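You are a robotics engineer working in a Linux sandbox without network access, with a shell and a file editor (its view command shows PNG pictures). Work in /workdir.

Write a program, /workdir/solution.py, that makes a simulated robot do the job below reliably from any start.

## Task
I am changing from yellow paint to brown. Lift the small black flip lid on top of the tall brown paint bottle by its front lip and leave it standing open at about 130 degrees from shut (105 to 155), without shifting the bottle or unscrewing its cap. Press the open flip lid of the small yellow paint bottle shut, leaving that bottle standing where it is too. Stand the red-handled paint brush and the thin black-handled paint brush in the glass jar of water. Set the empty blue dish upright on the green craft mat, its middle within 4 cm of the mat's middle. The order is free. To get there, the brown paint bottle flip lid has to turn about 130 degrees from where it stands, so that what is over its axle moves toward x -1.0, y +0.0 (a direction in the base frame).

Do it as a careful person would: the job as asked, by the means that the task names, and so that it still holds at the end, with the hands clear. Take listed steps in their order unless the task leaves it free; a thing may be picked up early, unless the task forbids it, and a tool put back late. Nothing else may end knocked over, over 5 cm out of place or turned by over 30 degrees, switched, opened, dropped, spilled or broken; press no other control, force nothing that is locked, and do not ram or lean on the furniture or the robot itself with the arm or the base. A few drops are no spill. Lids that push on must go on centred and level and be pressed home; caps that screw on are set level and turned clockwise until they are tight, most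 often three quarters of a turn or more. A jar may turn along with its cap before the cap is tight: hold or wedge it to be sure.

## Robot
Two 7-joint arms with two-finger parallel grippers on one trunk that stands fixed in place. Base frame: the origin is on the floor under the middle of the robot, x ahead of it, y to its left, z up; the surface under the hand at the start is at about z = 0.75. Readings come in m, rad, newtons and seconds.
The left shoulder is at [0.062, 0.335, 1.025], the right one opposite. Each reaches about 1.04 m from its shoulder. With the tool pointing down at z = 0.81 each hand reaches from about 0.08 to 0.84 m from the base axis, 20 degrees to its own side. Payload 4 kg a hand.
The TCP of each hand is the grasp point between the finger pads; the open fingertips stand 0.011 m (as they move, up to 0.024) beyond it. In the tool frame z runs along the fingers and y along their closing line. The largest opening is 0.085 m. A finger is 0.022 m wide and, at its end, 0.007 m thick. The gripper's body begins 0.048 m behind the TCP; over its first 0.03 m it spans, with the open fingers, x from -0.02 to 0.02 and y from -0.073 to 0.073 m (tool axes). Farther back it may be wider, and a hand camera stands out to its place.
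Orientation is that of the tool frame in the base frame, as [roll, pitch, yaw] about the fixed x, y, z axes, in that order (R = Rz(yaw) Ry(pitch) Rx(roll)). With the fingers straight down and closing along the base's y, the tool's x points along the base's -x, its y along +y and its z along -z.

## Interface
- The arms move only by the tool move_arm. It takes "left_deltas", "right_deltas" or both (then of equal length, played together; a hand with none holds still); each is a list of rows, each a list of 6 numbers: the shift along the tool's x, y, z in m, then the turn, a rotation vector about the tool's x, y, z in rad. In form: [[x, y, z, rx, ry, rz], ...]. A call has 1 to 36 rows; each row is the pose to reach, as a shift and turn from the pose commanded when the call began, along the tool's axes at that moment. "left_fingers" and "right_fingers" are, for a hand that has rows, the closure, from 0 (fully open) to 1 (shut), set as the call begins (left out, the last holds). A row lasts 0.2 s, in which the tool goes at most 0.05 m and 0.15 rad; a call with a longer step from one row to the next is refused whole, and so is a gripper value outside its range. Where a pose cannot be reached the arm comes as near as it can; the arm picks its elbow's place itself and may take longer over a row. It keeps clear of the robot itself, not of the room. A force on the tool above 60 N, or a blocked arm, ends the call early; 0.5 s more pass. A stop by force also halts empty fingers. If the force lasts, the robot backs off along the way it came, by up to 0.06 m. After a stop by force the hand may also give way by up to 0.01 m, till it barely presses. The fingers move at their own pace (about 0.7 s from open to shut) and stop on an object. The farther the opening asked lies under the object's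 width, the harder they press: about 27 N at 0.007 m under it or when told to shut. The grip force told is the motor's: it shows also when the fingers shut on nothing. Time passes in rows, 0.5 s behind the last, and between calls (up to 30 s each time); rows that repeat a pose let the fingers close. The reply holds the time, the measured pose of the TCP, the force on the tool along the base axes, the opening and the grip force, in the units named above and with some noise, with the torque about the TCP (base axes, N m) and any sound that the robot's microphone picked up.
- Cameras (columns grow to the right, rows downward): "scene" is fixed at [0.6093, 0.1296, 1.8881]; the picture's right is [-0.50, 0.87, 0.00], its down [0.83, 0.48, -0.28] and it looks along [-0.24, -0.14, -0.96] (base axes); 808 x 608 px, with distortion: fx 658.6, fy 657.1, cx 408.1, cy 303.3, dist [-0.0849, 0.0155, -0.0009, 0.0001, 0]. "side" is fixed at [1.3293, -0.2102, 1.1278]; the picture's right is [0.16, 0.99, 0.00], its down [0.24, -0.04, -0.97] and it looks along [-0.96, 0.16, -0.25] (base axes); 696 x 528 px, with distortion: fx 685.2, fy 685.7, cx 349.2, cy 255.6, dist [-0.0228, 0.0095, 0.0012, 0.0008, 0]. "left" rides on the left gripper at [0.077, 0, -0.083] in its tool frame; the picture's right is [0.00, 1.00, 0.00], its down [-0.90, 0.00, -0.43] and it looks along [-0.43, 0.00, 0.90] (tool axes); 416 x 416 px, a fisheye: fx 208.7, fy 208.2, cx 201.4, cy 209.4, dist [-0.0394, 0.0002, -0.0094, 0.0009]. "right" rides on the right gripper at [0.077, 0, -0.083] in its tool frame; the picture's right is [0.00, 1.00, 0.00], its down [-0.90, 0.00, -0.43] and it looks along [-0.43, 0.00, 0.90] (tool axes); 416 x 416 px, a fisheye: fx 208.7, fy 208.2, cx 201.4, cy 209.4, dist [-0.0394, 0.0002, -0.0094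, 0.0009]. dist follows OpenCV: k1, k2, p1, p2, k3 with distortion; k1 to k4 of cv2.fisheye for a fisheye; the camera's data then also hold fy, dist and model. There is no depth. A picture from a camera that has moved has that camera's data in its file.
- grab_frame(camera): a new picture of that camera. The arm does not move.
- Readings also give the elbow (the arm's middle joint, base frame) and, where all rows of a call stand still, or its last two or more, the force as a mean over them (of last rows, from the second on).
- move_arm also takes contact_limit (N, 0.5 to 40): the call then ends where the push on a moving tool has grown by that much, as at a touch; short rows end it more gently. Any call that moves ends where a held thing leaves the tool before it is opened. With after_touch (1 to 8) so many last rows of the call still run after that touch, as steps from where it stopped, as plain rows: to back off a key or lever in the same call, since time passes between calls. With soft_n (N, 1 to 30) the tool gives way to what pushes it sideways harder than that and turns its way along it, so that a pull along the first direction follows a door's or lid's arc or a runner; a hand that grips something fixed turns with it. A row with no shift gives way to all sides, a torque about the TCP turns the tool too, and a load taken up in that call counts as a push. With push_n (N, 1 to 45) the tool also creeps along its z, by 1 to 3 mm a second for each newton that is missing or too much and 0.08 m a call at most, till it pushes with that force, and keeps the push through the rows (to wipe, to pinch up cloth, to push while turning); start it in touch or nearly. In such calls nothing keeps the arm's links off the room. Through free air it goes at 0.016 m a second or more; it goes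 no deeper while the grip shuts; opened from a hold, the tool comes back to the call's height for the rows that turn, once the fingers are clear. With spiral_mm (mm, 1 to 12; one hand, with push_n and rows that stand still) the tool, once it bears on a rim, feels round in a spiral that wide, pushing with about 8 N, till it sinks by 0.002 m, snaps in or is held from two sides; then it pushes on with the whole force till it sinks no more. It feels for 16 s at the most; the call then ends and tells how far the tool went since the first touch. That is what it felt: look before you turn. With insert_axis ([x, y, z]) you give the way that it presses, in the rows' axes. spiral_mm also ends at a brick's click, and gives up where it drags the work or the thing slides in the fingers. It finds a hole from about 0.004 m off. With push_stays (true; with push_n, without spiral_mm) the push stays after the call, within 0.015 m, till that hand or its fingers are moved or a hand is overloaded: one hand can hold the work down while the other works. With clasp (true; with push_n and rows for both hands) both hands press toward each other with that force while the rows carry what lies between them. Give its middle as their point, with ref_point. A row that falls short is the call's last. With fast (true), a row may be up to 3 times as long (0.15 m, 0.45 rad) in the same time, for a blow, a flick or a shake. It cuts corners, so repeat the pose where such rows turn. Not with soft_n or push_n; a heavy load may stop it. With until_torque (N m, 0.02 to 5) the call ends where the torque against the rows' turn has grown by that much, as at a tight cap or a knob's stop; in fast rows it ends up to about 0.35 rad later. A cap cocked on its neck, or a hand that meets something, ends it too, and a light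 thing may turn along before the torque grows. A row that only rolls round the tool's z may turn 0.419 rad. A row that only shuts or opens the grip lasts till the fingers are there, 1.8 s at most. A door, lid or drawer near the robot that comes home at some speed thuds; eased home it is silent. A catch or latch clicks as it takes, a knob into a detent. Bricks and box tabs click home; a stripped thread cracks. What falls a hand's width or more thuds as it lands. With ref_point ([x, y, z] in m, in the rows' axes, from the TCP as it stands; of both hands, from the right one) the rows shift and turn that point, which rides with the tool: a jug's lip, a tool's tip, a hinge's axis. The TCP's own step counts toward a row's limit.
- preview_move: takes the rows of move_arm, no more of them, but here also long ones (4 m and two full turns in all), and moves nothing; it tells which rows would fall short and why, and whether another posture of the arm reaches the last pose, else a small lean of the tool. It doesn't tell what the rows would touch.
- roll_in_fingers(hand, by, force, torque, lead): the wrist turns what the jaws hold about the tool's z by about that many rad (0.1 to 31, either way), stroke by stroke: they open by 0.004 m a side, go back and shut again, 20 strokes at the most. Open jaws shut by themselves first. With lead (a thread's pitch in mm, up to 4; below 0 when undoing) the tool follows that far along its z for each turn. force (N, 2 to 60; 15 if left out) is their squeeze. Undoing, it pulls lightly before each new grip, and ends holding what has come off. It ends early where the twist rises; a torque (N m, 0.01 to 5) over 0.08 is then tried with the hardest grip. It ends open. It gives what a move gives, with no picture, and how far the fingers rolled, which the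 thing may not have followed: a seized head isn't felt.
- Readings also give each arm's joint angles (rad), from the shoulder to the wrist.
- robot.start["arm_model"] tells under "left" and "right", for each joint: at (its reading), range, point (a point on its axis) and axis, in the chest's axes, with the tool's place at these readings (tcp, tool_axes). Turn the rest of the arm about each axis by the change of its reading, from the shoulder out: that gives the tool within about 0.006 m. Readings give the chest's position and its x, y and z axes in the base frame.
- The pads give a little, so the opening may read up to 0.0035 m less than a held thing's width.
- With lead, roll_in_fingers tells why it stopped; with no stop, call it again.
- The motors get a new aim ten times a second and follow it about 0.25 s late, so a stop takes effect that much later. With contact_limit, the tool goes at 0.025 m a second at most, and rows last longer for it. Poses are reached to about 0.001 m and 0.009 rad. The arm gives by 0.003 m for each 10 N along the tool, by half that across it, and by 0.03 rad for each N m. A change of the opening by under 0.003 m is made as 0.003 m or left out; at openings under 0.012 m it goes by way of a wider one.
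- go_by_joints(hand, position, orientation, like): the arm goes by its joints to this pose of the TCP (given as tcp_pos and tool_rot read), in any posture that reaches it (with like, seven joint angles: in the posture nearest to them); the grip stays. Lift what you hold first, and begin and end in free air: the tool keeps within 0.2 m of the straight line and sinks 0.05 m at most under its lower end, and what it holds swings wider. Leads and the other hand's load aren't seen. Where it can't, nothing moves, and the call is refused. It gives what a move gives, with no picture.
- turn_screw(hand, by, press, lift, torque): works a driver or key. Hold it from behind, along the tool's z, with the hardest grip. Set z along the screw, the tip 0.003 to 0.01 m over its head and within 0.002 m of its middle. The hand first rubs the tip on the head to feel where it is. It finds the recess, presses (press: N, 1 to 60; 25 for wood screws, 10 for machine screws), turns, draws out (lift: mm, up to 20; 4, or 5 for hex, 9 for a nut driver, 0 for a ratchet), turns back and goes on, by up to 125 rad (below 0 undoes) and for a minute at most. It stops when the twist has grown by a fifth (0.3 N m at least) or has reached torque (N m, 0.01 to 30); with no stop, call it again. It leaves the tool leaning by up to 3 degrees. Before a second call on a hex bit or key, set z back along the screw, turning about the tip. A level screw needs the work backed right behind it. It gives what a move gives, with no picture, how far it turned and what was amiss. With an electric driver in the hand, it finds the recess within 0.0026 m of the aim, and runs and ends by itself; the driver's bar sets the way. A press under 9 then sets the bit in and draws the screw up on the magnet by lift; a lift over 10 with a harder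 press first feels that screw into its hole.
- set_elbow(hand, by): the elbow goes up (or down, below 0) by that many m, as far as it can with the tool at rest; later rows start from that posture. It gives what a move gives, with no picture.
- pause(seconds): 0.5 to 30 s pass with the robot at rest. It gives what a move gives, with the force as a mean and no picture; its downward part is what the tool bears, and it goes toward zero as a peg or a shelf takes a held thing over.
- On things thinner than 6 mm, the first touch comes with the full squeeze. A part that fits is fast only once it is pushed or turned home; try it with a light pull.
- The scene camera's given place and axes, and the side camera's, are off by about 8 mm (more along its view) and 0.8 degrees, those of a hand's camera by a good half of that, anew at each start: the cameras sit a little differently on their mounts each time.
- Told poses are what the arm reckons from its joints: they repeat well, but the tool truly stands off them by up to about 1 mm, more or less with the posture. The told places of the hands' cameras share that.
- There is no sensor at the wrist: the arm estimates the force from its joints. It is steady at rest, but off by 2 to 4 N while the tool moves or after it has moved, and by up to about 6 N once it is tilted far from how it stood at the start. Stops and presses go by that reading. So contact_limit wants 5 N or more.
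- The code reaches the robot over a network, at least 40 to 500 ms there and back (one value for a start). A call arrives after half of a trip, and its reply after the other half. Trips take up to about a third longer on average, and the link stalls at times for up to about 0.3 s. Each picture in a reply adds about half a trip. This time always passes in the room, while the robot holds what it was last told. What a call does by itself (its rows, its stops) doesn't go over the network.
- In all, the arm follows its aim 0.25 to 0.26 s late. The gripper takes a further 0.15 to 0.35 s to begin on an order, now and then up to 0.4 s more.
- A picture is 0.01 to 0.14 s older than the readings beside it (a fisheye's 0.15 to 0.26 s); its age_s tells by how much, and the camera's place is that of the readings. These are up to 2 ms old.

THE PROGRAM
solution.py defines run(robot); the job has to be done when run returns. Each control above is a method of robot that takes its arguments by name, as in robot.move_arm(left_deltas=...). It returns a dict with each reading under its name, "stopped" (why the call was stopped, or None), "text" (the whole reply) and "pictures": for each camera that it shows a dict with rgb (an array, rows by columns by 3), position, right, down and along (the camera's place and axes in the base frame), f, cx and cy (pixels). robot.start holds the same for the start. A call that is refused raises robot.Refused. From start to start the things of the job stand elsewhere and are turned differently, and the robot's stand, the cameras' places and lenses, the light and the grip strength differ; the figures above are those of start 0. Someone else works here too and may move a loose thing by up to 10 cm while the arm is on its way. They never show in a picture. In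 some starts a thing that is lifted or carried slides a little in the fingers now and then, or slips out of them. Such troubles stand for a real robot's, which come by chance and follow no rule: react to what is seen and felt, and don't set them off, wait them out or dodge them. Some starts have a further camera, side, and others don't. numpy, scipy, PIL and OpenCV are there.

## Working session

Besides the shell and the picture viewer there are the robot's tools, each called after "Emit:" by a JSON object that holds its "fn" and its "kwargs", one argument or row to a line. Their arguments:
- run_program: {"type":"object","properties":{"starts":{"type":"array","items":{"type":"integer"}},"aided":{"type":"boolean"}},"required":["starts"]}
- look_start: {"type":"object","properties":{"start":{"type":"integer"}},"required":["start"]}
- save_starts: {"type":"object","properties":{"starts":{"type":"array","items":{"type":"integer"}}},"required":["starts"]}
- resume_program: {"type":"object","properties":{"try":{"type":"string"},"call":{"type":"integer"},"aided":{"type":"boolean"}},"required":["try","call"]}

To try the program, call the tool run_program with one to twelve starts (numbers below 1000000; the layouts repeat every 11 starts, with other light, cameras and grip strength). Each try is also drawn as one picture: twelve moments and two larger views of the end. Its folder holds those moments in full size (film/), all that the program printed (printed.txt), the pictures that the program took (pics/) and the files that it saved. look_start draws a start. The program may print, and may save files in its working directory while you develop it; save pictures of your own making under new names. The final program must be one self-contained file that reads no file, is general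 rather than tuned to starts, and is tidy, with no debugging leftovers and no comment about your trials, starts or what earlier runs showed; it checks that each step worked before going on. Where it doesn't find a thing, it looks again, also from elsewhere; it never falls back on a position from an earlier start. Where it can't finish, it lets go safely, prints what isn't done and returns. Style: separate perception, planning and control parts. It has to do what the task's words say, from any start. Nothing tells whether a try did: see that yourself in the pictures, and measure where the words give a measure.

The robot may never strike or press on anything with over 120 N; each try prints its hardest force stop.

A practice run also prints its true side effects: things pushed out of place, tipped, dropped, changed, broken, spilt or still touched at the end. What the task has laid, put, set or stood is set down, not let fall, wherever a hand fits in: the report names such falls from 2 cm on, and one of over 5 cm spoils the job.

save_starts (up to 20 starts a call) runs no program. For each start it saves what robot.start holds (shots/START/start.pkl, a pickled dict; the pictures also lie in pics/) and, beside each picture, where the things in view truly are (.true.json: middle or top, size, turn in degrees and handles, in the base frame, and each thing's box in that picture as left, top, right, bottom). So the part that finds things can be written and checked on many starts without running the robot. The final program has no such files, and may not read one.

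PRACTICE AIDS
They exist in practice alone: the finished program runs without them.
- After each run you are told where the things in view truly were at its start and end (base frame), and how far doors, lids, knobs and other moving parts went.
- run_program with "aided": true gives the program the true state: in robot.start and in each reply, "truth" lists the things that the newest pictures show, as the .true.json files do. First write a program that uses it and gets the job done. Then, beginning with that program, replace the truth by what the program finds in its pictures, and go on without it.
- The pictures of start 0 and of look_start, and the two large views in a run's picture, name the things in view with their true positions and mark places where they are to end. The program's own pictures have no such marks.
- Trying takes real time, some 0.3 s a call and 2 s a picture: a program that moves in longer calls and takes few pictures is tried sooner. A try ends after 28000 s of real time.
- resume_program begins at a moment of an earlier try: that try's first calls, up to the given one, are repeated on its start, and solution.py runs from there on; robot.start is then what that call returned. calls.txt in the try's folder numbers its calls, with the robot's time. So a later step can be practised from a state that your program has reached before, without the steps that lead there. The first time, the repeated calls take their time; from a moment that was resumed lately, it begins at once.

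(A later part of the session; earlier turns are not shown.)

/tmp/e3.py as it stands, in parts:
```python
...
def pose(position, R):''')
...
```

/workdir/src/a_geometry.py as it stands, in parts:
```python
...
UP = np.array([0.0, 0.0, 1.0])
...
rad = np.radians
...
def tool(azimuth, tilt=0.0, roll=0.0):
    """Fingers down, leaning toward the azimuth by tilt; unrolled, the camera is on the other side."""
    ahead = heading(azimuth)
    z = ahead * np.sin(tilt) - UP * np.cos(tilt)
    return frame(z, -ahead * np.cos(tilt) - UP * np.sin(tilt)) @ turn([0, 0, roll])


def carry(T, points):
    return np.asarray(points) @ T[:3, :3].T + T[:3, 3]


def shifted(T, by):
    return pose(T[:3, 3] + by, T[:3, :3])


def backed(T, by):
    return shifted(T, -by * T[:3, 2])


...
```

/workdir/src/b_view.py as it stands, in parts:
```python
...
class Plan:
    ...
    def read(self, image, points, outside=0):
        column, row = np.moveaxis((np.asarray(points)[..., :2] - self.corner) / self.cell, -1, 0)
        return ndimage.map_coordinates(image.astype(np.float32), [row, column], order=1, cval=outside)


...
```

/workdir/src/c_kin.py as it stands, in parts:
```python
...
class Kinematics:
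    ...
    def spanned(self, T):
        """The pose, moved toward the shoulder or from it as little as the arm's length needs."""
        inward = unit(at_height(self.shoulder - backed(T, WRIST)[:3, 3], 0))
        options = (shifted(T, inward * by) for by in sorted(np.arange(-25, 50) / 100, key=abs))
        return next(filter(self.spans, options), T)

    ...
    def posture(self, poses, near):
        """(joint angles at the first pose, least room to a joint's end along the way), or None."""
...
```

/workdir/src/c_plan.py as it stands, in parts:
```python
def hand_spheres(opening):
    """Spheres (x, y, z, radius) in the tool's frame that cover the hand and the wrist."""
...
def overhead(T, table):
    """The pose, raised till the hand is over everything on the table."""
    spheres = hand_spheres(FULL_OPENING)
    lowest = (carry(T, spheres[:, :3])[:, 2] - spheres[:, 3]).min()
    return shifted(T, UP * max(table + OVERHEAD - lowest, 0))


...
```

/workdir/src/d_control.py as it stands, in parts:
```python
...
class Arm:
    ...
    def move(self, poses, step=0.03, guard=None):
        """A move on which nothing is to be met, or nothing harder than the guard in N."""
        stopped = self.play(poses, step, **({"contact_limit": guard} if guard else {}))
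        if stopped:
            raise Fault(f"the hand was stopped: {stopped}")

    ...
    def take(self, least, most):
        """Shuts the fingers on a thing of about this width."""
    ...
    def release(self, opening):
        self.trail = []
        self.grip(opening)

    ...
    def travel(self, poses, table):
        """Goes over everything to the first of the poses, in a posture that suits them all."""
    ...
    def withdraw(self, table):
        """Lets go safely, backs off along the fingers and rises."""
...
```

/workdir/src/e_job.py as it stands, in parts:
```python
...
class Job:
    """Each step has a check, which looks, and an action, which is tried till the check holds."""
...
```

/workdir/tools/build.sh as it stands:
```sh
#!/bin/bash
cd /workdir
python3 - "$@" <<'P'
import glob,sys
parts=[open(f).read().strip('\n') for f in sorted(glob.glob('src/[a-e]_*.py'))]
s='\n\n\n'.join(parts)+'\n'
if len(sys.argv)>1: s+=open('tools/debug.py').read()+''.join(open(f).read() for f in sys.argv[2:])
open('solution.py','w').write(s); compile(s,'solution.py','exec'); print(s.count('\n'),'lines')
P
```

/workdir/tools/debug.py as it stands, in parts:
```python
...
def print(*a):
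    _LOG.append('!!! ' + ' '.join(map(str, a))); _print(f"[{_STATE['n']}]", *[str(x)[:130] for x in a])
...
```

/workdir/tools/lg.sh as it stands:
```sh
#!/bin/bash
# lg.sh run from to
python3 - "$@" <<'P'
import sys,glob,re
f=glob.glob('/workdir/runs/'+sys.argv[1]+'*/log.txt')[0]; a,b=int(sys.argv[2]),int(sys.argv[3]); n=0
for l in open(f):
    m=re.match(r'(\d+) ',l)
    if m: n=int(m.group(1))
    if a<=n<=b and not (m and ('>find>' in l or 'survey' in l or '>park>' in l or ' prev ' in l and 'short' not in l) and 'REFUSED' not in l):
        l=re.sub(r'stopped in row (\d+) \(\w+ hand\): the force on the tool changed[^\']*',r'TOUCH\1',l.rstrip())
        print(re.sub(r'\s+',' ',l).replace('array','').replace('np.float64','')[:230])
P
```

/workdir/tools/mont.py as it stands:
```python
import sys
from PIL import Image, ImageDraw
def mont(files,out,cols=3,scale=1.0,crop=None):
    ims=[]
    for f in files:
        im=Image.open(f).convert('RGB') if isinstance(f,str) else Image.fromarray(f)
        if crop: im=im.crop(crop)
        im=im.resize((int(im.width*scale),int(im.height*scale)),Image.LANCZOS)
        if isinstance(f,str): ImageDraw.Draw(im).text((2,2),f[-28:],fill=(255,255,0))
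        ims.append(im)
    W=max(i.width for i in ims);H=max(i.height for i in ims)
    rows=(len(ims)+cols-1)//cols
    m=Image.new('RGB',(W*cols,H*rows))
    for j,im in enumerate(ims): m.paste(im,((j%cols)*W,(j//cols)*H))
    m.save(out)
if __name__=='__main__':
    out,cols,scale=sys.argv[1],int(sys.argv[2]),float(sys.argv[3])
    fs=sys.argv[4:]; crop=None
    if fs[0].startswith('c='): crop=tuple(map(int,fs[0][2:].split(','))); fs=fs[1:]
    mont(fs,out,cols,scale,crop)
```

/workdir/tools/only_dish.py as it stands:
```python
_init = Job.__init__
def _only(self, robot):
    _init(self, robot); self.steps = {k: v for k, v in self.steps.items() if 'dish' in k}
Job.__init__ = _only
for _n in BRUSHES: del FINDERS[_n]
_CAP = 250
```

```bash
cd /workdir; cat > /tmp/x_over.py <<'P'
_run2 = _run
def _flip(robot):
    job = Job(robot); arm = job.arms['left']; kin = arm.kinematics
    spot = np.array([0.4547, 0.2496, 0.7505])
    best = None
    for az in rad(np.arange(0, 360, 15)):
        for roll in (0, np.pi):
            g = pose(spot + UP * 0.03, tool(az, rad(55), roll))
            mid = pose(spot + UP * 0.15, tool(az, 0, roll))
            e = pose(spot + UP * 0.075 + [0.02, 0, 0], tool(az, rad(-85), roll))
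            poses = [backed(g, 0.1), g, shifted(g, UP * 0.12), mid, shifted(e, UP * 0.08), e]
            p = kin.posture([kin.spanned(overhead(poses[0], .75))] + poses, np.zeros(7))
            low = min((carry(T, hand_spheres(.085)[:, :3])[:, 2] - hand_spheres(.085)[:, 3]).min() for T in poses)
            if p and low > 0.752:
                _print(np.degrees(az).round(), roll, round(p[1], 2), round(low, 3))
                if abs(np.sin(az)) < 0.9 and np.cos(az) * np.sin(az) > 0 or True:
                    if best is None or p[1] > best[0]: best = (p[1], poses)
    poses = best[1]
    arm.travel(poses, .75); arm.move(poses[1:2], 0.005, guard=8); arm.take(0.06, 0.078); arm.move(poses[2:], 0.02, guard=10); arm.release(0.085)
    arm.withdraw(.75)
    _run2(robot2(robot, job.readings))
class robot2:
    def __init__(self, r, readings): self.r = r; self.start = dict(r.start, **readings)
    def __getattr__(self, n): return getattr(self.r, n)
_run = _flip
P
cat > /tmp/x0.py <<'P'
exec(open('/workdir/tools/dv.py').read())
kin=kin()['left']
spot = np.array([0.4547, 0.2496, 0.7505])
for az in rad(np.arange(0, 360, 15)):
    for roll in (0, np.pi):
            g = pose(spot + UP * 0.03, tool(az, rad(55), roll))
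            mid = pose(spot + UP * 0.15, tool(az, 0, roll))
            e = pose(spot + UP * 0.075 + [0.02, 0, 0], tool(az, rad(-85), roll))
            poses = [backed(g, 0.1), g, shifted(g, UP * 0.12), mid, shifted(e, UP * 0.08), e]
            p = kin.posture([kin.spanned(overhead(poses[0], .75))] + poses, np.zeros(7))
            low = min((carry(T, hand_spheres(.085)[:, :3])[:, 2] - hand_spheres(.085)[:, 3]).min() for T in poses)
            if p: print(np.degrees(az).round(), roll, round(p[1], 2), round(low, 3))
P
python3 /tmp/x0.py; tail -3 runs/023_start118/calls.txt
```

```text
60.0 0 0.04 0.751
60.0 3.141592653589793 0.04 0.729
75.0 0 0.23 0.751
75.0 3.141592653589793 0.23 0.729
90.0 0 0.12 0.751
90.0 3.141592653589793 0.21 0.729
240.0 3.141592653589793 0.11 0.729
255.0 0 0.19 0.751
255.0 3.141592653589793 0.28 0.729
270.0 0 0.14 0.751
270.0 3.141592653589793 0.14 0.729
207 394.3 s grab_frame
208 396.4 s move_arm
209 399.9 s go_by_joints
```

```bash
cd /workdir; sed -i 's/low > 0.752/low > 0.750/' /tmp/x_over.py; tools/build.sh debug tools/only_dish.py /tmp/x_over.py
```

```text
1922 lines
```

Emit:
{"fn": "resume_program", "kwargs": {
  "try": "023_start118",
  "call": 209,
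  "aided": true
}}

```text
start 118: the program ran to its end; ended at 648 s after 126 calls; force stops 0; side effects: none; picture: runs/025_start118/film.png
truly, at the start (base frame, m): brown paint bottle flip lid middle [0.587, 0.051, 0.9], turned to -0.0 degrees (shut 0.0, open 165.0); flat paint brush middle [0.614, -0.325, 0.754], turned -180.0 degrees; brush water jar middle [0.475, -0.385, 0.797], turned 90.0 degrees; round paint brush middle [0.729, -0.325, 0.754], turned -179.0 degrees; blue mixing dish middle [0.555, -0.295, 0.764], turned 90.0 degrees; green craft mat middle [0.453, 0.251, 0.751], turned 145.0 degrees; yellow paint bottle flip lid middle [0.453, -0.253, 0.855], turned to 100.0 degrees (shut 0.0, open 165.0); white paint bottle flip lid middle [0.441, -0.295, 0.846], turned to -0.0 degrees (shut 0.0, open 165.0); white paint bottle cap middle [0.44, -0.295, 0.835], turned 75.0 degrees; yellow paint bottle cap middle [0.47, -0.25, 0.835], turned 100.0 degrees; brown paint bottle cap middle [0.587, 0.051, 0.889], turned 90.0 degrees; white paint bottle middle [0.44, -0.295, 0.794], turned 75.0 degrees; yellow paint bottle middle [0.47, -0.25, 0.794], turned 100.0 degrees; glue gun plug middle [0.362, -0.402, 0.789], turned 90.0 degrees; loaded glue stick middle [0.287, -0.039, 0.881], slid to 0.0 (shut 0.0, open 0.055); brown paint bottle middle [0.587, 0.051, 0.821], turned 90.0 degrees
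truly, at the end (base frame, m): brown paint bottle flip lid middle [0.587, 0.051, 0.9], turned to -0.0 degrees (shut 0.0, open 165.0); flat paint brush middle [0.614, -0.325, 0.754], turned -180.0 degrees; brush water jar middle [0.475, -0.385, 0.797], turned 90.0 degrees; round paint brush middle [0.729, -0.325, 0.754], turned -179.0 degrees; blue mixing dish middle [0.453, 0.249, 0.766], turned 47.0 degrees; green craft mat middle [0.453, 0.251, 0.751], turned 145.0 degrees; yellow paint bottle flip lid middle [0.453, -0.253, 0.855], turned to 100.0 degrees (shut 0.0, open 165.0); heat tool plug middle [0.362, -0.498, 0.789], turned 90.0 degrees; glue gun plug middle [0.362, -0.402, 0.789], turned 90.0 degrees; heat tool switch middle [0.535, -0.589, 0.803], slid to 0.0 (shut 0.0, open 0.006); craft heat tool middle [0.539, -0.561, 0.776], turned 82.0 degrees; white paint bottle flip lid middle [0.441, -0.295, 0.846], turned to -0.0 degrees (shut 0.0, open 165.0); white paint bottle cap middle [0.44, -0.295, 0.835], turned 75.0 degrees
truly, parts that move: brown paint bottle flip lid turns from 0 (shut) to 165 (open) degrees: -0 at the start, -0 to -0 on the way, -0 at the end; yellow paint bottle flip lid turns from 0 (shut) to 165 (open) degrees: 100 at the start, 100 to 100 on the way, 100 at the end; white paint bottle flip lid turns from 0 (shut) to 165 (open) degrees: -0 at the start, -0 to -0 on the way, -0 at the end; loaded glue stick slides from 0 (shut) to 55 (open) mm: 0 at the start, 0 to 0 on the way, 0 at the end; heat tool switch slides from 0 (shut) to 6 (open) mm: 0 at the start, 0 to 0 on the way, 0 at the end; decoupage glue bottle flip lid turns from 0 (shut) to 165 (open) degrees: -0 at the start, -0 to -0 on the way, -0 at the end; glue gun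 trigger turns from 0 (shut) to 20 (open) degrees: -0 at the start, -0 to -0 on the way, -0 at the end
60.0 0 0.04 0.751
75.0 0 0.23 0.751
90.0 0 0.12 0.751
255.0 0 0.19 0.751
270.0 0 0.14 0.751
[126] The job is done.
[126] real 238 cpu 42
```

```bash
cd /workdir; tools/lg.sh 025_start118 1 130 | cut -c1-180
```

```text
1 t410 l go_b travel>swing [0.4336 0.1698 1.0192] F[ 3.3 -2.2 -0.4] w0.0853
3 t412 l move travel>move [0.4334 0.1709 0.8374] F[ 1.7 -1.6 0.8] w0.0853
4 t417 l move move [0.4536 0.2502 0.7804] F[ 1.1 -3. 0. ] w0.0853
 TRUE blue ~ish [0.455, 0.25, 0.766] 0
 HELD blue [12. -1. 9.] tilt 0
5 t419 l move take>grip [0.4542 0.2493 0.781 ] F[ 1.6 -2.7 0.5] w0.0707
 TRUE blue ~ish [0.467, 0.237, 0.911] 120; yello~tag [0.545, 0.245, 0.758] 0
 HELD blue [12. -0. 9.] tilt 120
6 t428 l move move [0.4703 0.2498 0.9043] F[-0.2 -1.1 -4. ] w0.0707
 TRUE blue ~ish [0.472, 0.24, 0.836] 140
 HELD blue [12. -0. 9.] tilt 140
7 t432 l move move [0.4742 0.2497 0.825 ] F[ 0.5 -4.1 -2.2] w0.0707
 TRUE blue ~ish [0.439, 0.184, 0.766] 0
8 t434 l move release>grip [0.4742 0.2498 0.825 ] F[ 0.7 -4. -1.4] w0.0853
9 t435 l move withdraw>move [0.4871 0.2981 0.8297] F[ 0. -4.3 -3.9] w0.0853
10 t437 l move withdraw>rise>move [0.4869 0.2984 1.0423] F[-0.7 -1.9 -4.1] w0.0853
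 # find mat {'foot': ([0.454 , 0.249 , 0.7506])} (0s)
 # find dish {'foot': ([0.4394, 0.1845, 0.7506])} (1s)
 # plan left cost 0.006 z0 [ 0. 0. -1.] end [0.454 0.249 0.851] z [ 0. 0. -1.] (0s)
86 t587 l move move_dish>begin>travel>rise>move [0.4841 0.2088 1.0024] F[ 1.9 -2.1 -1.7] w0.0853
87 t592 l go_b move_dish>begin>travel>swing [0.4401 0.1845 1.0019] F[ 3.7 -3.2 0.9] w0.0853
89 t594 l move move_dish>begin>travel>move [0.4387 0.1845 0.8779] F[ 0.9 -2.5 0.2] w0.0853
90 t598 l move move_dish>move [0.4391 0.1842 0.8087] F[ 0.2 -1.6 1.5] w0.0853
93 t601 l move move_dish>move [0.4392 0.1846 0.7783] F[ 2.2 -2.4 0.8] w0.0853
 HELD blue [ 0. -0. 12.] tilt 0
94 t603 l move move_dish>take>grip [0.4391 0.1845 0.7785] F[ 1.8 -2.6 0.9] w0.0712
 TRUE blue ~ish [0.454, 0.25, 0.792] 0
 HELD blue [ 1. 1. 13.] tilt 0
95 t605 l move move_dish>carry>move [0.4548 0.2497 0.8048] F[-0.5 -1.7 -2.1] w0.0712
 TRUE blue ~ish [0.453, 0.249, 0.766] 0
 HELD blue [ 1. 0. 13.] tilt 0
96 t609 l move move_dish>feel [0.454 0.2491 0.7787] F[ 2.8 -3. 1.2] w0.0712 ["TOUCH16's line, as far along as t"]
97 t610 l move move_dish>release>grip [0.454 0.2491 0.7787] F[ 2.5 -2.9 1.3] w0.0853
98 t611 l move withdraw>withdraw>move [0.4543 0.2489 0.8291] F[ 1. -2. -0.9] w0.0853
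99 t613 l move withdraw>withdraw>rise>move [0.4537 0.2494 1.0017] F[ 2. -0.5 -0.1] w0.0853
 # find mat {'foot': ([0.454 , 0.249 , 0.7506])} (0s)
 # find dish {'foot': ([0.4532, 0.2494, 0.7506])} (1s)
 # find mat {'foot': ([0.454 , 0.249 , 0.7506])} (0s)
 # find dish {'foot': ([0.4532, 0.2494, 0.7506])} (0s)
125 t644 l move park>travel>rise>move [0.4983 0.2714 1.0026] F[ 1.9 -2.8 0.3] w0.0853
126 t648 l go_b park>travel>swing [0.2496 0.6199 1.081 ] F[ 2.9 -1.4 0.5] w0.0853
!!! The job is done.
!!! real 238 cpu 42
```

```bash
cd /workdir; tools/build.sh debug
```

```text
1891 lines
```

Emit:
{"fn": "run_program", "kwargs": {
  "starts": [125,126,127,128,129,130,131,132,133,134,135,136],
  "aided": false
}}

```text
start 125: the program ran to its end; ended at 748 s after 435 calls; force stops 0; side effects: none; picture: runs/026_start125/film.png
truly, at the start (base frame, m): brown paint bottle flip lid middle [0.587, 0.151, 0.9], turned to -0.0 degrees (shut 0.0, open 165.0); flat paint brush middle [0.614, -0.225, 0.754], turned -180.0 degrees; brush water jar middle [0.469, -0.277, 0.797], turned -174.0 degrees; round paint brush middle [0.729, -0.225, 0.754], turned -179.0 degrees; blue mixing dish middle [0.555, -0.195, 0.764], turned 90.0 degrees; green craft mat middle [0.453, 0.351, 0.751], turned 145.0 degrees; yellow paint bottle flip lid middle [0.453, -0.153, 0.855], turned to 100.0 degrees (shut 0.0, open 165.0); white paint bottle flip lid middle [0.441, -0.195, 0.846], turned to -0.0 degrees (shut 0.0, open 165.0); white paint bottle cap middle [0.44, -0.195, 0.835], turned 75.0 degrees; yellow paint bottle cap middle [0.47, -0.15, 0.835], turned 100.0 degrees; white paint bottle middle [0.44, -0.195, 0.794], turned 75.0 degrees; yellow paint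 bottle middle [0.47, -0.15, 0.794], turned 100.0 degrees; glue gun plug middle [0.362, -0.302, 0.789], turned 90.0 degrees; heat tool plug middle [0.362, -0.398, 0.789], turned 90.0 degrees; yellow paint dish middle [0.565, -0.105, 0.764], turned 90.0 degrees; wooden plaque middle [0.675, -0.25, 0.753], turned 94.0 degrees
truly, at the end (base frame, m): brown paint bottle flip lid middle [0.563, 0.152, 0.908], turned to 119.7 degrees (shut 0.0, open 165.0); flat paint brush middle [0.486, -0.285, 0.837], turned -146.0 degrees; brush water jar middle [0.469, -0.277, 0.797], turned -174.0 degrees; round paint brush middle [0.473, -0.295, 0.834], turned -179.0 degrees; blue mixing dish middle [0.455, 0.351, 0.766], turned 89.0 degrees; green craft mat middle [0.453, 0.351, 0.751], turned 145.0 degrees; yellow paint bottle flip lid middle [0.469, -0.15, 0.846], turned to -0.0 degrees (shut 0.0, open 165.0); heat tool plug middle [0.362, -0.398, 0.789], turned 90.0 degrees; heat tool switch middle [0.535, -0.489, 0.803], slid to 0.0 (shut 0.0, open 0.006); glue gun plug middle [0.362, -0.302, 0.789], turned 90.0 degrees; craft heat tool middle [0.539, -0.461, 0.776], turned 82.0 degrees
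truly, parts that move: brown paint bottle flip lid turns from 0 (shut) to 165 (open) degrees: -0 at the start, -0 to 119.7 on the way, 119.7 at the end; yellow paint bottle flip lid turns from 0 (shut) to 165 (open) degrees: 100 at the start, -0 to 100 on the way, -0 at the end; white paint bottle flip lid turns from 0 (shut) to 165 (open) degrees: -0 at the start, -0 to -0 on the way, -0 at the end; heat tool switch slides from 0 (shut) to 6 (open) mm: 0 at the start, 0 to 0 on the way, 0 at the end; loaded glue stick slides from 0 (shut) to 55 (open) mm: 0 at the start, 0 to 0 on the way, 0 at the end; glue gun trigger turns from 0 (shut) to 20 (open) degrees: -0 at the start, -0 to -0 on the way, -0 at the end; glue gun switch slides from 0 (shut) to 5 (open) mm: -0 at the start, -0 to -0 on the way, -0 at the end; decoupage glue bottle flip lid turns from 0 (shut) to 165 (open) degrees: -0 at the start, -0 to -0 on the way, -0 at the end
[435] The job is done.
[435] real 1182 cpu 114

start 126: the program ran to its end; ended at 799 s after 434 calls; force stops 0; side effects: none; picture: runs/026_start126/film.png
truly, at the start (base frame, m): brown paint bottle flip lid middle [0.587, 0.101, 0.9], turned to -0.0 degrees (shut 0.0, open 165.0); flat paint brush middle [0.614, -0.275, 0.754], turned -180.0 degrees; brush water jar middle [0.518, -0.336, 0.797], turned -178.0 degrees; round paint brush middle [0.729, -0.275, 0.754], turned -179.0 degrees; blue mixing dish middle [0.555, -0.245, 0.764], turned 90.0 degrees; green craft mat middle [0.453, 0.301, 0.751], turned 145.0 degrees; yellow paint bottle flip lid middle [0.453, -0.203, 0.855], turned to 100.0 degrees (shut 0.0, open 165.0); brown paint bottle cap middle [0.587, 0.101, 0.889], turned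 90.0 degrees; loaded glue stick middle [0.287, 0.011, 0.881], slid to 0.0 (shut 0.0, open 0.055); white paint bottle flip lid middle [0.441, -0.245, 0.846], turned to -0.0 degrees (shut 0.0, open 165.0); brown paint bottle middle [0.587, 0.101, 0.821], turned 90.0 degrees; white paint bottle cap middle [0.44, -0.245, 0.835], turned 75.0 degrees; yellow paint bottle cap middle [0.47, -0.2, 0.835], turned 100.0 degrees; hot glue gun middle [0.304, -0.006, 0.827], turned 90.0 degrees; decoupage glue bottle flip lid middle [0.646, 0.11, 0.842], turned to -0.0 degrees (shut 0.0, open 165.0); decoupage glue bottle cap middle [0.645, 0.11, 0.832], turned 98.0 degrees
truly, at the end (base frame, m): brown paint bottle flip lid middle [0.562, 0.101, 0.907], turned to 123.8 degrees (shut 0.0, open 165.0); flat paint brush middle [0.513, -0.353, 0.836], turned 176.0 degrees; brush water jar middle [0.518, -0.336, 0.797], turned -178.0 degrees; round paint brush middle [0.523, -0.352, 0.832], turned 163.0 degrees; blue mixing dish middle [0.454, 0.301, 0.766], turned 90.0 degrees; green craft mat middle [0.453, 0.301, 0.751], turned 145.0 degrees; yellow paint bottle flip lid middle [0.47, -0.2, 0.846], turned to -0.0 degrees (shut 0.0, open 165.0); heat tool plug middle [0.362, -0.448, 0.789], turned 90.0 degrees; heat tool switch middle [0.535, -0.539, 0.803], slid to 0.0 (shut 0.0, open 0.006); glue gun plug middle [0.362, -0.352, 0.789], turned 90.0 degrees; craft heat tool middle [0.539, -0.511, 0.776], turned 82.0 degrees
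truly, parts that move: brown paint bottle flip lid turns from 0 (shut) to 165 (open) degrees: -0 at the start, -0 to 123.8 on the way, 123.8 at the end; yellow paint bottle flip lid turns from 0 (shut) to 165 (open) degrees: 100 at the start, -0 to 100 on the way, -0 at the end; loaded glue stick slides from 0 (shut) to 55 (open) mm: 0 at the start, 0 to 0 on the way, 0 at the end; white paint bottle flip lid turns from 0 (shut) to 165 (open) degrees: -0 at the start, -0 to -0 on the way, -0 at the end; decoupage glue bottle flip lid turns from 0 (shut) to 165 (open) degrees: -0 at the start, -0 to -0 on the way, -0 at the end; glue gun trigger turns from 0 (shut) to 20 (open) degrees: -0 at the start, -0 to -0 on the way, -0 at the end; glue gun switch slides from 0 (shut) to 5 (open) mm: -0 at the start, -0 to -0 on the way, -0 at the end; heat tool switch slides from 0 (shut) to 6 (open) mm: 0 at the start, 0 to 0 on the way, 0 at the end
[434] The job is done.
[434] real 1195 cpu 108

start 127: the program ran to its end; ended at 756 s after 437 calls; force stops 0; side effects: none; picture: runs/026_start127/film.png
truly, at the start (base frame, m): brown paint bottle flip lid middle [0.638, 0.1, 0.9], turned to -0.0 degrees (shut 0.0, open 165.0); flat paint brush middle [0.664, -0.275, 0.754], turned -180.0 degrees; brush water jar middle [0.525, -0.335, 0.797], turned 90.0 degrees; round paint brush middle [0.779, -0.275, 0.754], turned -179.0 degrees; blue mixing dish middle [0.605, -0.245, 0.764], turned 90.0 degrees; green craft mat middle [0.504, 0.3, 0.751], turned 145.0 degrees; yellow paint bottle flip lid middle [0.503, -0.203, 0.855], turned to 100.0 degrees (shut 0.0, open 165.0); white paint bottle flip lid middle [0.49, -0.245, 0.846], turned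 to -0.0 degrees (shut 0.0, open 165.0); white paint bottle cap middle [0.49, -0.245, 0.835], turned 75.0 degrees; yellow paint bottle cap middle [0.52, -0.2, 0.835], turned 100.0 degrees; white paint bottle middle [0.49, -0.245, 0.794], turned 75.0 degrees; glue gun plug middle [0.411, -0.352, 0.789], turned 90.0 degrees; loaded glue stick middle [0.337, 0.011, 0.881], slid to 0.0 (shut 0.0, open 0.055); yellow paint bottle middle [0.52, -0.2, 0.794], turned 100.0 degrees; hot glue gun middle [0.354, -0.006, 0.827], turned 90.0 degrees; heat tool plug middle [0.411, -0.448, 0.789], turned 90.0 degrees
truly, at the end (base frame, m): brown paint bottle flip lid middle [0.612, 0.1, 0.906], turned to 128.3 degrees (shut 0.0, open 165.0); flat paint brush middle [0.523, -0.317, 0.836], turned -6.0 degrees; brush water jar middle [0.525, -0.335, 0.797], turned 90.0 degrees; round paint brush middle [0.532, -0.319, 0.833], turned -51.0 degrees; blue mixing dish middle [0.504, 0.3, 0.766], turned 90.0 degrees; green craft mat middle [0.504, 0.3, 0.751], turned 145.0 degrees; yellow paint bottle flip lid middle [0.52, -0.2, 0.846], turned to -0.0 degrees (shut 0.0, open 165.0); heat tool plug middle [0.411, -0.448, 0.789], turned 90.0 degrees; glue gun plug middle [0.411, -0.352, 0.789], turned 90.0 degrees; heat tool switch middle [0.584, -0.54, 0.803], slid to 0.0 (shut 0.0, open 0.006)
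truly, parts that move: brown paint bottle flip lid turns from 0 (shut) to 165 (open) degrees: -0 at the start, -0 to 128.3 on the way, 128.3 at the end; yellow paint bottle flip lid turns from 0 (shut) to 165 (open) degrees: 100 at the start, -0 to 100 on the way, -0 at the end; white paint bottle flip lid turns from 0 (shut) to 165 (open) degrees: -0 at the start, -0 to -0 on the way, -0 at the end; loaded glue stick slides from 0 (shut) to 55 (open) mm: 0 at the start, 0 to 0 on the way, 0 at the end; heat tool switch slides from 0 (shut) to 6 (open) mm: 0 at the start, 0 to 0 on the way, 0 at the end; glue gun trigger turns from 0 (shut) to 20 (open) degrees: -0 at the start, -0 to -0 on the way, -0 at the end; glue gun switch slides from 0 (shut) to 5 (open) mm: -0 at the start, -0 to -0 on the way, -0 at the end; decoupage glue bottle flip lid turns from 0 (shut) to 165 (open) degrees: -0 at the start, -0 to -0 on the way, -0 at the end
[437] The job is done.
[437] real 1319 cpu 126

start 128: the program ran to its end; ended at 954 s after 469 calls; force stops 0; side effects: none; picture: runs/026_start128/film.png
truly, at the start (base frame, m): brown paint bottle flip lid middle [0.537, 0.151, 0.9], turned to -0.0 degrees (shut 0.0, open 165.0); flat paint brush middle [0.564, -0.225, 0.754], turned -180.0 degrees; brush water jar middle [0.425, -0.285, 0.797], turned 90.0 degrees; round paint brush middle [0.679, -0.225, 0.754], turned -179.0 degrees; blue mixing dish middle [0.505, -0.195, 0.764], turned 90.0 degrees; green craft mat middle [0.403, 0.351, 0.751], turned 145.0 degrees; yellow paint bottle flip lid middle [0.403, -0.153, 0.855], turned to 100.0 degrees (shut 0.0, open 165.0); brown paint bottle cap middle [0.537, 0.151, 0.889], turned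 90.0 degrees; white paint bottle flip lid middle [0.391, -0.195, 0.846], turned to -0.0 degrees (shut 0.0, open 165.0); white paint bottle cap middle [0.39, -0.195, 0.835], turned 75.0 degrees; yellow paint bottle cap middle [0.42, -0.15, 0.835], turned 100.0 degrees; brown paint bottle middle [0.537, 0.151, 0.821], turned 90.0 degrees; decoupage glue bottle flip lid middle [0.596, 0.16, 0.842], turned to -0.0 degrees (shut 0.0, open 165.0); loaded glue stick middle [0.237, 0.061, 0.881], slid to 0.0 (shut 0.0, open 0.055); white paint bottle middle [0.39, -0.195, 0.794], turned 75.0 degrees; decoupage glue bottle cap middle [0.595, 0.16, 0.832], turned 98.0 degrees
truly, at the end (base frame, m): brown paint bottle flip lid middle [0.512, 0.151, 0.907], turned to 122.1 degrees (shut 0.0, open 165.0); flat paint brush middle [0.417, -0.268, 0.837], turned 0.0 degrees; brush water jar middle [0.425, -0.285, 0.797], turned 90.0 degrees; round paint brush middle [0.428, -0.267, 0.833], turned -14.0 degrees; blue mixing dish middle [0.403, 0.353, 0.766], turned 91.0 degrees; green craft mat middle [0.403, 0.351, 0.751], turned 145.0 degrees; yellow paint bottle flip lid middle [0.419, -0.15, 0.846], turned to -0.0 degrees (shut 0.0, open 165.0); heat tool plug middle [0.312, -0.398, 0.789], turned 90.0 degrees; heat tool switch middle [0.485, -0.489, 0.803], slid to 0.0 (shut 0.0, open 0.006); craft heat tool middle [0.489, -0.461, 0.776], turned 82.0 degrees; glue gun plug middle [0.312, -0.302, 0.789], turned 90.0 degrees
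truly, parts that move: brown paint bottle flip lid turns from 0 (shut) to 165 (open) degrees: -0 at the start, -0 to 122.1 on the way, 122.1 at the end; yellow paint bottle flip lid turns from 0 (shut) to 165 (open) degrees: 100 at the start, -0 to 100 on the way, -0 at the end; white paint bottle flip lid turns from 0 (shut) to 165 (open) degrees: -0 at the start, -0 to -0 on the way, -0 at the end; decoupage glue bottle flip lid turns from 0 (shut) to 165 (open) degrees: -0 at the start, -0 to -0 on the way, -0 at the end; loaded glue stick slides from 0 (shut) to 55 (open) mm: 0 at the start, 0 to 0 on the way, 0 at the end; glue gun trigger turns from 0 (shut) to 20 (open) degrees: -0 at the start, -0 to -0 on the way, -0 at the end; heat tool switch slides from 0 (shut) to 6 (open) mm: 0 at the start, 0 to 0 on the way, 0 at the end
[353] Trying to stand the black brush in the jar: the way is out of reach
[469] The job is done.
[469] real 1534 cpu 159

start 129: the program ran to its end; ended at 816 s after 437 calls; force stops 0; side effects: none; picture: runs/026_start129/film.png
truly, at the start (base frame, m): brown paint bottle flip lid middle [0.587, 0.051, 0.9], turned to -0.0 degrees (shut 0.0, open 165.0); flat paint brush middle [0.614, -0.325, 0.754], turned -180.0 degrees; brush water jar middle [0.475, -0.385, 0.797], turned 90.0 degrees; round paint brush middle [0.729, -0.325, 0.754], turned -179.0 degrees; blue mixing dish middle [0.555, -0.295, 0.764], turned 90.0 degrees; green craft mat middle [0.453, 0.251, 0.751], turned 145.0 degrees; yellow paint bottle flip lid middle [0.453, -0.253, 0.855], turned to 100.0 degrees (shut 0.0, open 165.0); brown paint bottle cap middle [0.587, 0.051, 0.889], turned 90.0 degrees; decoupage glue bottle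 flip lid middle [0.646, 0.06, 0.842], turned to -0.0 degrees (shut 0.0, open 165.0); white paint bottle flip lid middle [0.441, -0.295, 0.846], turned to -0.0 degrees (shut 0.0, open 165.0); decoupage glue bottle cap middle [0.645, 0.06, 0.832], turned 98.0 degrees; brown paint bottle middle [0.587, 0.051, 0.821], turned 90.0 degrees; white paint bottle cap middle [0.44, -0.295, 0.835], turned 75.0 degrees; yellow paint bottle cap middle [0.47, -0.25, 0.835], turned 100.0 degrees; decoupage glue bottle middle [0.645, 0.06, 0.793], turned 98.0 degrees; glue gun plug middle [0.362, -0.402, 0.789], turned 90.0 degrees
truly, at the end (base frame, m): brown paint bottle flip lid middle [0.563, 0.053, 0.907], turned to 124.0 degrees (shut 0.0, open 165.0); flat paint brush middle [0.466, -0.401, 0.836], turned 163.0 degrees; brush water jar middle [0.475, -0.385, 0.797], turned 90.0 degrees; round paint brush middle [0.476, -0.402, 0.832], turned 155.0 degrees; blue mixing dish middle [0.453, 0.249, 0.766], turned 90.0 degrees; green craft mat middle [0.453, 0.251, 0.751], turned 145.0 degrees; yellow paint bottle flip lid middle [0.469, -0.25, 0.846], turned to -0.0 degrees (shut 0.0, open 165.0); heat tool plug middle [0.362, -0.498, 0.789], turned 90.0 degrees; glue gun plug middle [0.362, -0.402, 0.789], turned 90.0 degrees; heat tool switch middle [0.535, -0.589, 0.803], slid to 0.0 (shut 0.0, open 0.006); craft heat tool middle [0.539, -0.561, 0.776], turned 82.0 degrees; white paint bottle flip lid middle [0.441, -0.295, 0.846], turned to -0.0 degrees (shut 0.0, open 165.0); white paint bottle cap middle [0.44, -0.295, 0.835], turned 75.0 degrees
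truly, parts that move: brown paint bottle flip lid turns from 0 (shut) to 165 (open) degrees: -0 at the start, -0 to 124 on the way, 124 at the end; yellow paint bottle flip lid turns from 0 (shut) to 165 (open) degrees: 100 at the start, -0 to 100 on the way, -0 at the end; decoupage glue bottle flip lid turns from 0 (shut) to 165 (open) degrees: -0 at the start, -0 to -0 on the way, -0 at the end; white paint bottle flip lid turns from 0 (shut) to 165 (open) degrees: -0 at the start, -0 to -0 on the way, -0 at the end; loaded glue stick slides from 0 (shut) to 55 (open) mm: 0 at the start, 0 to 0 on the way, 0 at the end; heat tool switch slides from 0 (shut) to 6 (open) mm: 0 at the start, 0 to 0 on the way, 0 at the end; glue gun trigger turns from 0 (shut) to 20 (open) degrees: -0 at the start, -0 to -0 on the way, -0 at the end
[437] The job is done.
[437] real 1296 cpu 123

start 130: the program ran to its end; ended at 1104 s after 543 calls; force stops 0; side effects: none; picture: runs/026_start130/film.png
truly, at the start (base frame, m): brown paint bottle flip lid middle [0.587, 0.151, 0.9], turned to -0.0 degrees (shut 0.0, open 165.0); flat paint brush middle [0.614, -0.225, 0.754], turned -180.0 degrees; brush water jar middle [0.475, -0.285, 0.797], turned 90.0 degrees; round paint brush middle [0.729, -0.225, 0.754], turned -179.0 degrees; blue mixing dish middle [0.555, -0.195, 0.764], turned 90.0 degrees; green craft mat middle [0.453, 0.351, 0.751], turned 145.0 degrees; yellow paint bottle flip lid middle [0.453, -0.153, 0.855], turned to 100.0 degrees (shut 0.0, open 165.0); brown paint bottle cap middle [0.587, 0.151, 0.889], turned 90.0 degrees; loaded glue stick middle [0.287, 0.061, 0.881], slid to 0.0 (shut 0.0, open 0.055); white paint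 bottle flip lid middle [0.441, -0.195, 0.846], turned to -0.0 degrees (shut 0.0, open 165.0); white paint bottle cap middle [0.44, -0.195, 0.835], turned 75.0 degrees; yellow paint bottle cap middle [0.47, -0.15, 0.835], turned 100.0 degrees; hot glue gun middle [0.304, 0.044, 0.827], turned 90.0 degrees; brown paint bottle middle [0.587, 0.151, 0.821], turned 90.0 degrees; glue gun plug middle [0.362, -0.302, 0.789], turned 90.0 degrees; decoupage glue bottle flip lid middle [0.646, 0.16, 0.842], turned to -0.0 degrees (shut 0.0, open 165.0)
truly, at the end (base frame, m): brown paint bottle flip lid middle [0.562, 0.15, 0.906], turned to 126.0 degrees (shut 0.0, open 165.0); flat paint brush middle [0.491, -0.295, 0.837], turned -141.0 degrees; brush water jar middle [0.475, -0.285, 0.797], turned 90.0 degrees; round paint brush middle [0.475, -0.305, 0.835], turned 175.0 degrees; blue mixing dish middle [0.454, 0.349, 0.766], turned 84.0 degrees; green craft mat middle [0.453, 0.351, 0.751], turned 145.0 degrees; yellow paint bottle flip lid middle [0.47, -0.15, 0.846], turned to -0.0 degrees (shut 0.0, open 165.0); heat tool plug middle [0.362, -0.398, 0.789], turned 90.0 degrees; heat tool switch middle [0.535, -0.489, 0.803], slid to 0.0 (shut 0.0, open 0.006); glue gun plug middle [0.362, -0.302, 0.789], turned 90.0 degrees; craft heat tool middle [0.539, -0.461, 0.776], turned 82.0 degrees
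truly, parts that move: brown paint bottle flip lid turns from 0 (shut) to 165 (open) degrees: -0 at the start, -0 to 126 on the way, 126 at the end; yellow paint bottle flip lid turns from 0 (shut) to 165 (open) degrees: 100 at the start, -0 to 100 on the way, -0 at the end; loaded glue stick slides from 0 (shut) to 55 (open) mm: 0 at the start, 0 to 0 on the way, 0 at the end; white paint bottle flip lid turns from 0 (shut) to 165 (open) degrees: -0 at the start, -0 to -0 on the way, -0 at the end; decoupage glue bottle flip lid turns from 0 (shut) to 165 (open) degrees: -0 at the start, -0 to -0 on the way, -0 at the end; glue gun trigger turns from 0 (shut) to 20 (open) degrees: -0 at the start, -0 to -0 on the way, -0 at the end; glue gun switch slides from 0 (shut) to 5 (open) mm: -0 at the start, -0 to -0 on the way, -0 at the end; heat tool switch slides from 0 (shut) to 6 (open) mm: 0 at the start, 0 to 0 on the way, 0 at the end
[141] Trying to set the dish on the mat: the dish has moved
[183] Trying to set the dish on the mat: no posture reaches there
[211] Trying to set the dish on the mat: no posture reaches there
[543] The job is done.
[543] real 1561 cpu 152

start 131: the program ran to its end; ended at 975 s after 592 calls; force stops 0; side effects: none; picture: runs/026_start131/film.png
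truly, at the start (base frame, m): brown paint bottle flip lid middle [0.537, 0.101, 0.9], turned to -0.0 degrees (shut 0.0, open 165.0); flat paint brush middle [0.564, -0.275, 0.754], turned -180.0 degrees; brush water jar middle [0.425, -0.335, 0.797], turned 90.0 degrees; round paint brush middle [0.679, -0.275, 0.754], turned -179.0 degrees; blue mixing dish middle [0.505, -0.245, 0.764], turned 90.0 degrees; green craft mat middle [0.403, 0.301, 0.751], turned 145.0 degrees; yellow paint bottle flip lid middle [0.403, -0.203, 0.855], turned to 100.0 degrees (shut 0.0, open 165.0); white paint bottle flip lid middle [0.391, -0.245, 0.846], turned to -0.0 degrees (shut 0.0, open 165.0); white paint bottle cap middle [0.39, -0.245, 0.835], turned 75.0 degrees; yellow paint bottle cap middle [0.42, -0.2, 0.835], turned 100.0 degrees; brown paint bottle cap middle [0.537, 0.101, 0.889], turned 90.0 degrees; white paint bottle middle [0.39, -0.245, 0.794], turned 75.0 degrees; yellow paint bottle middle [0.42, -0.2, 0.794], turned 100.0 degrees; glue gun plug middle [0.312, -0.352, 0.789], turned 90.0 degrees; heat tool plug middle [0.312, -0.448, 0.789], turned 90.0 degrees; yellow paint dish middle [0.515, -0.155, 0.764], turned 90.0 degrees
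truly, at the end (base frame, m): brown paint bottle flip lid middle [0.512, 0.102, 0.906], turned to 126.0 degrees (shut 0.0, open 165.0); flat paint brush middle [0.417, -0.352, 0.838], turned -172.0 degrees; brush water jar middle [0.425, -0.335, 0.797], turned 90.0 degrees; round paint brush middle [0.425, -0.352, 0.832], turned 149.0 degrees; blue mixing dish middle [0.406, 0.301, 0.766], turned 53.0 degrees; green craft mat middle [0.403, 0.301, 0.751], turned 145.0 degrees; yellow paint bottle flip lid middle [0.42, -0.2, 0.846], turned to -0.0 degrees (shut 0.0, open 165.0); heat tool plug middle [0.312, -0.448, 0.789], turned 90.0 degrees; heat tool switch middle [0.485, -0.539, 0.803], slid to 0.0 (shut 0.0, open 0.006); glue gun plug middle [0.312, -0.352, 0.789], turned 90.0 degrees; craft heat tool middle [0.489, -0.511, 0.776], turned 82.0 degrees
truly, parts that move: brown paint bottle flip lid turns from 0 (shut) to 165 (open) degrees: -0 at the start, -0 to 126 on the way, 126 at the end; yellow paint bottle flip lid turns from 0 (shut) to 165 (open) degrees: 100 at the start, -0 to 100 on the way, -0 at the end; white paint bottle flip lid turns from 0 (shut) to 165 (open) degrees: -0 at the start, -0 to -0 on the way, -0 at the end; decoupage glue bottle flip lid turns from 0 (shut) to 165 (open) degrees: -0 at the start, -0 to -0 on the way, -0 at the end; loaded glue stick slides from 0 (shut) to 55 (open) mm: 0 at the start, 0 to 0 on the way, 0 at the end; heat tool switch slides from 0 (shut) to 6 (open) mm: 0 at the start, 0 to 0 on the way, 0 at the end; glue gun trigger turns from 0 (shut) to 20 (open) degrees: -0 at the start, -0 to -0 on the way, -0 at the end
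[143] Trying to set the dish on the mat: what the hand held has slipped out
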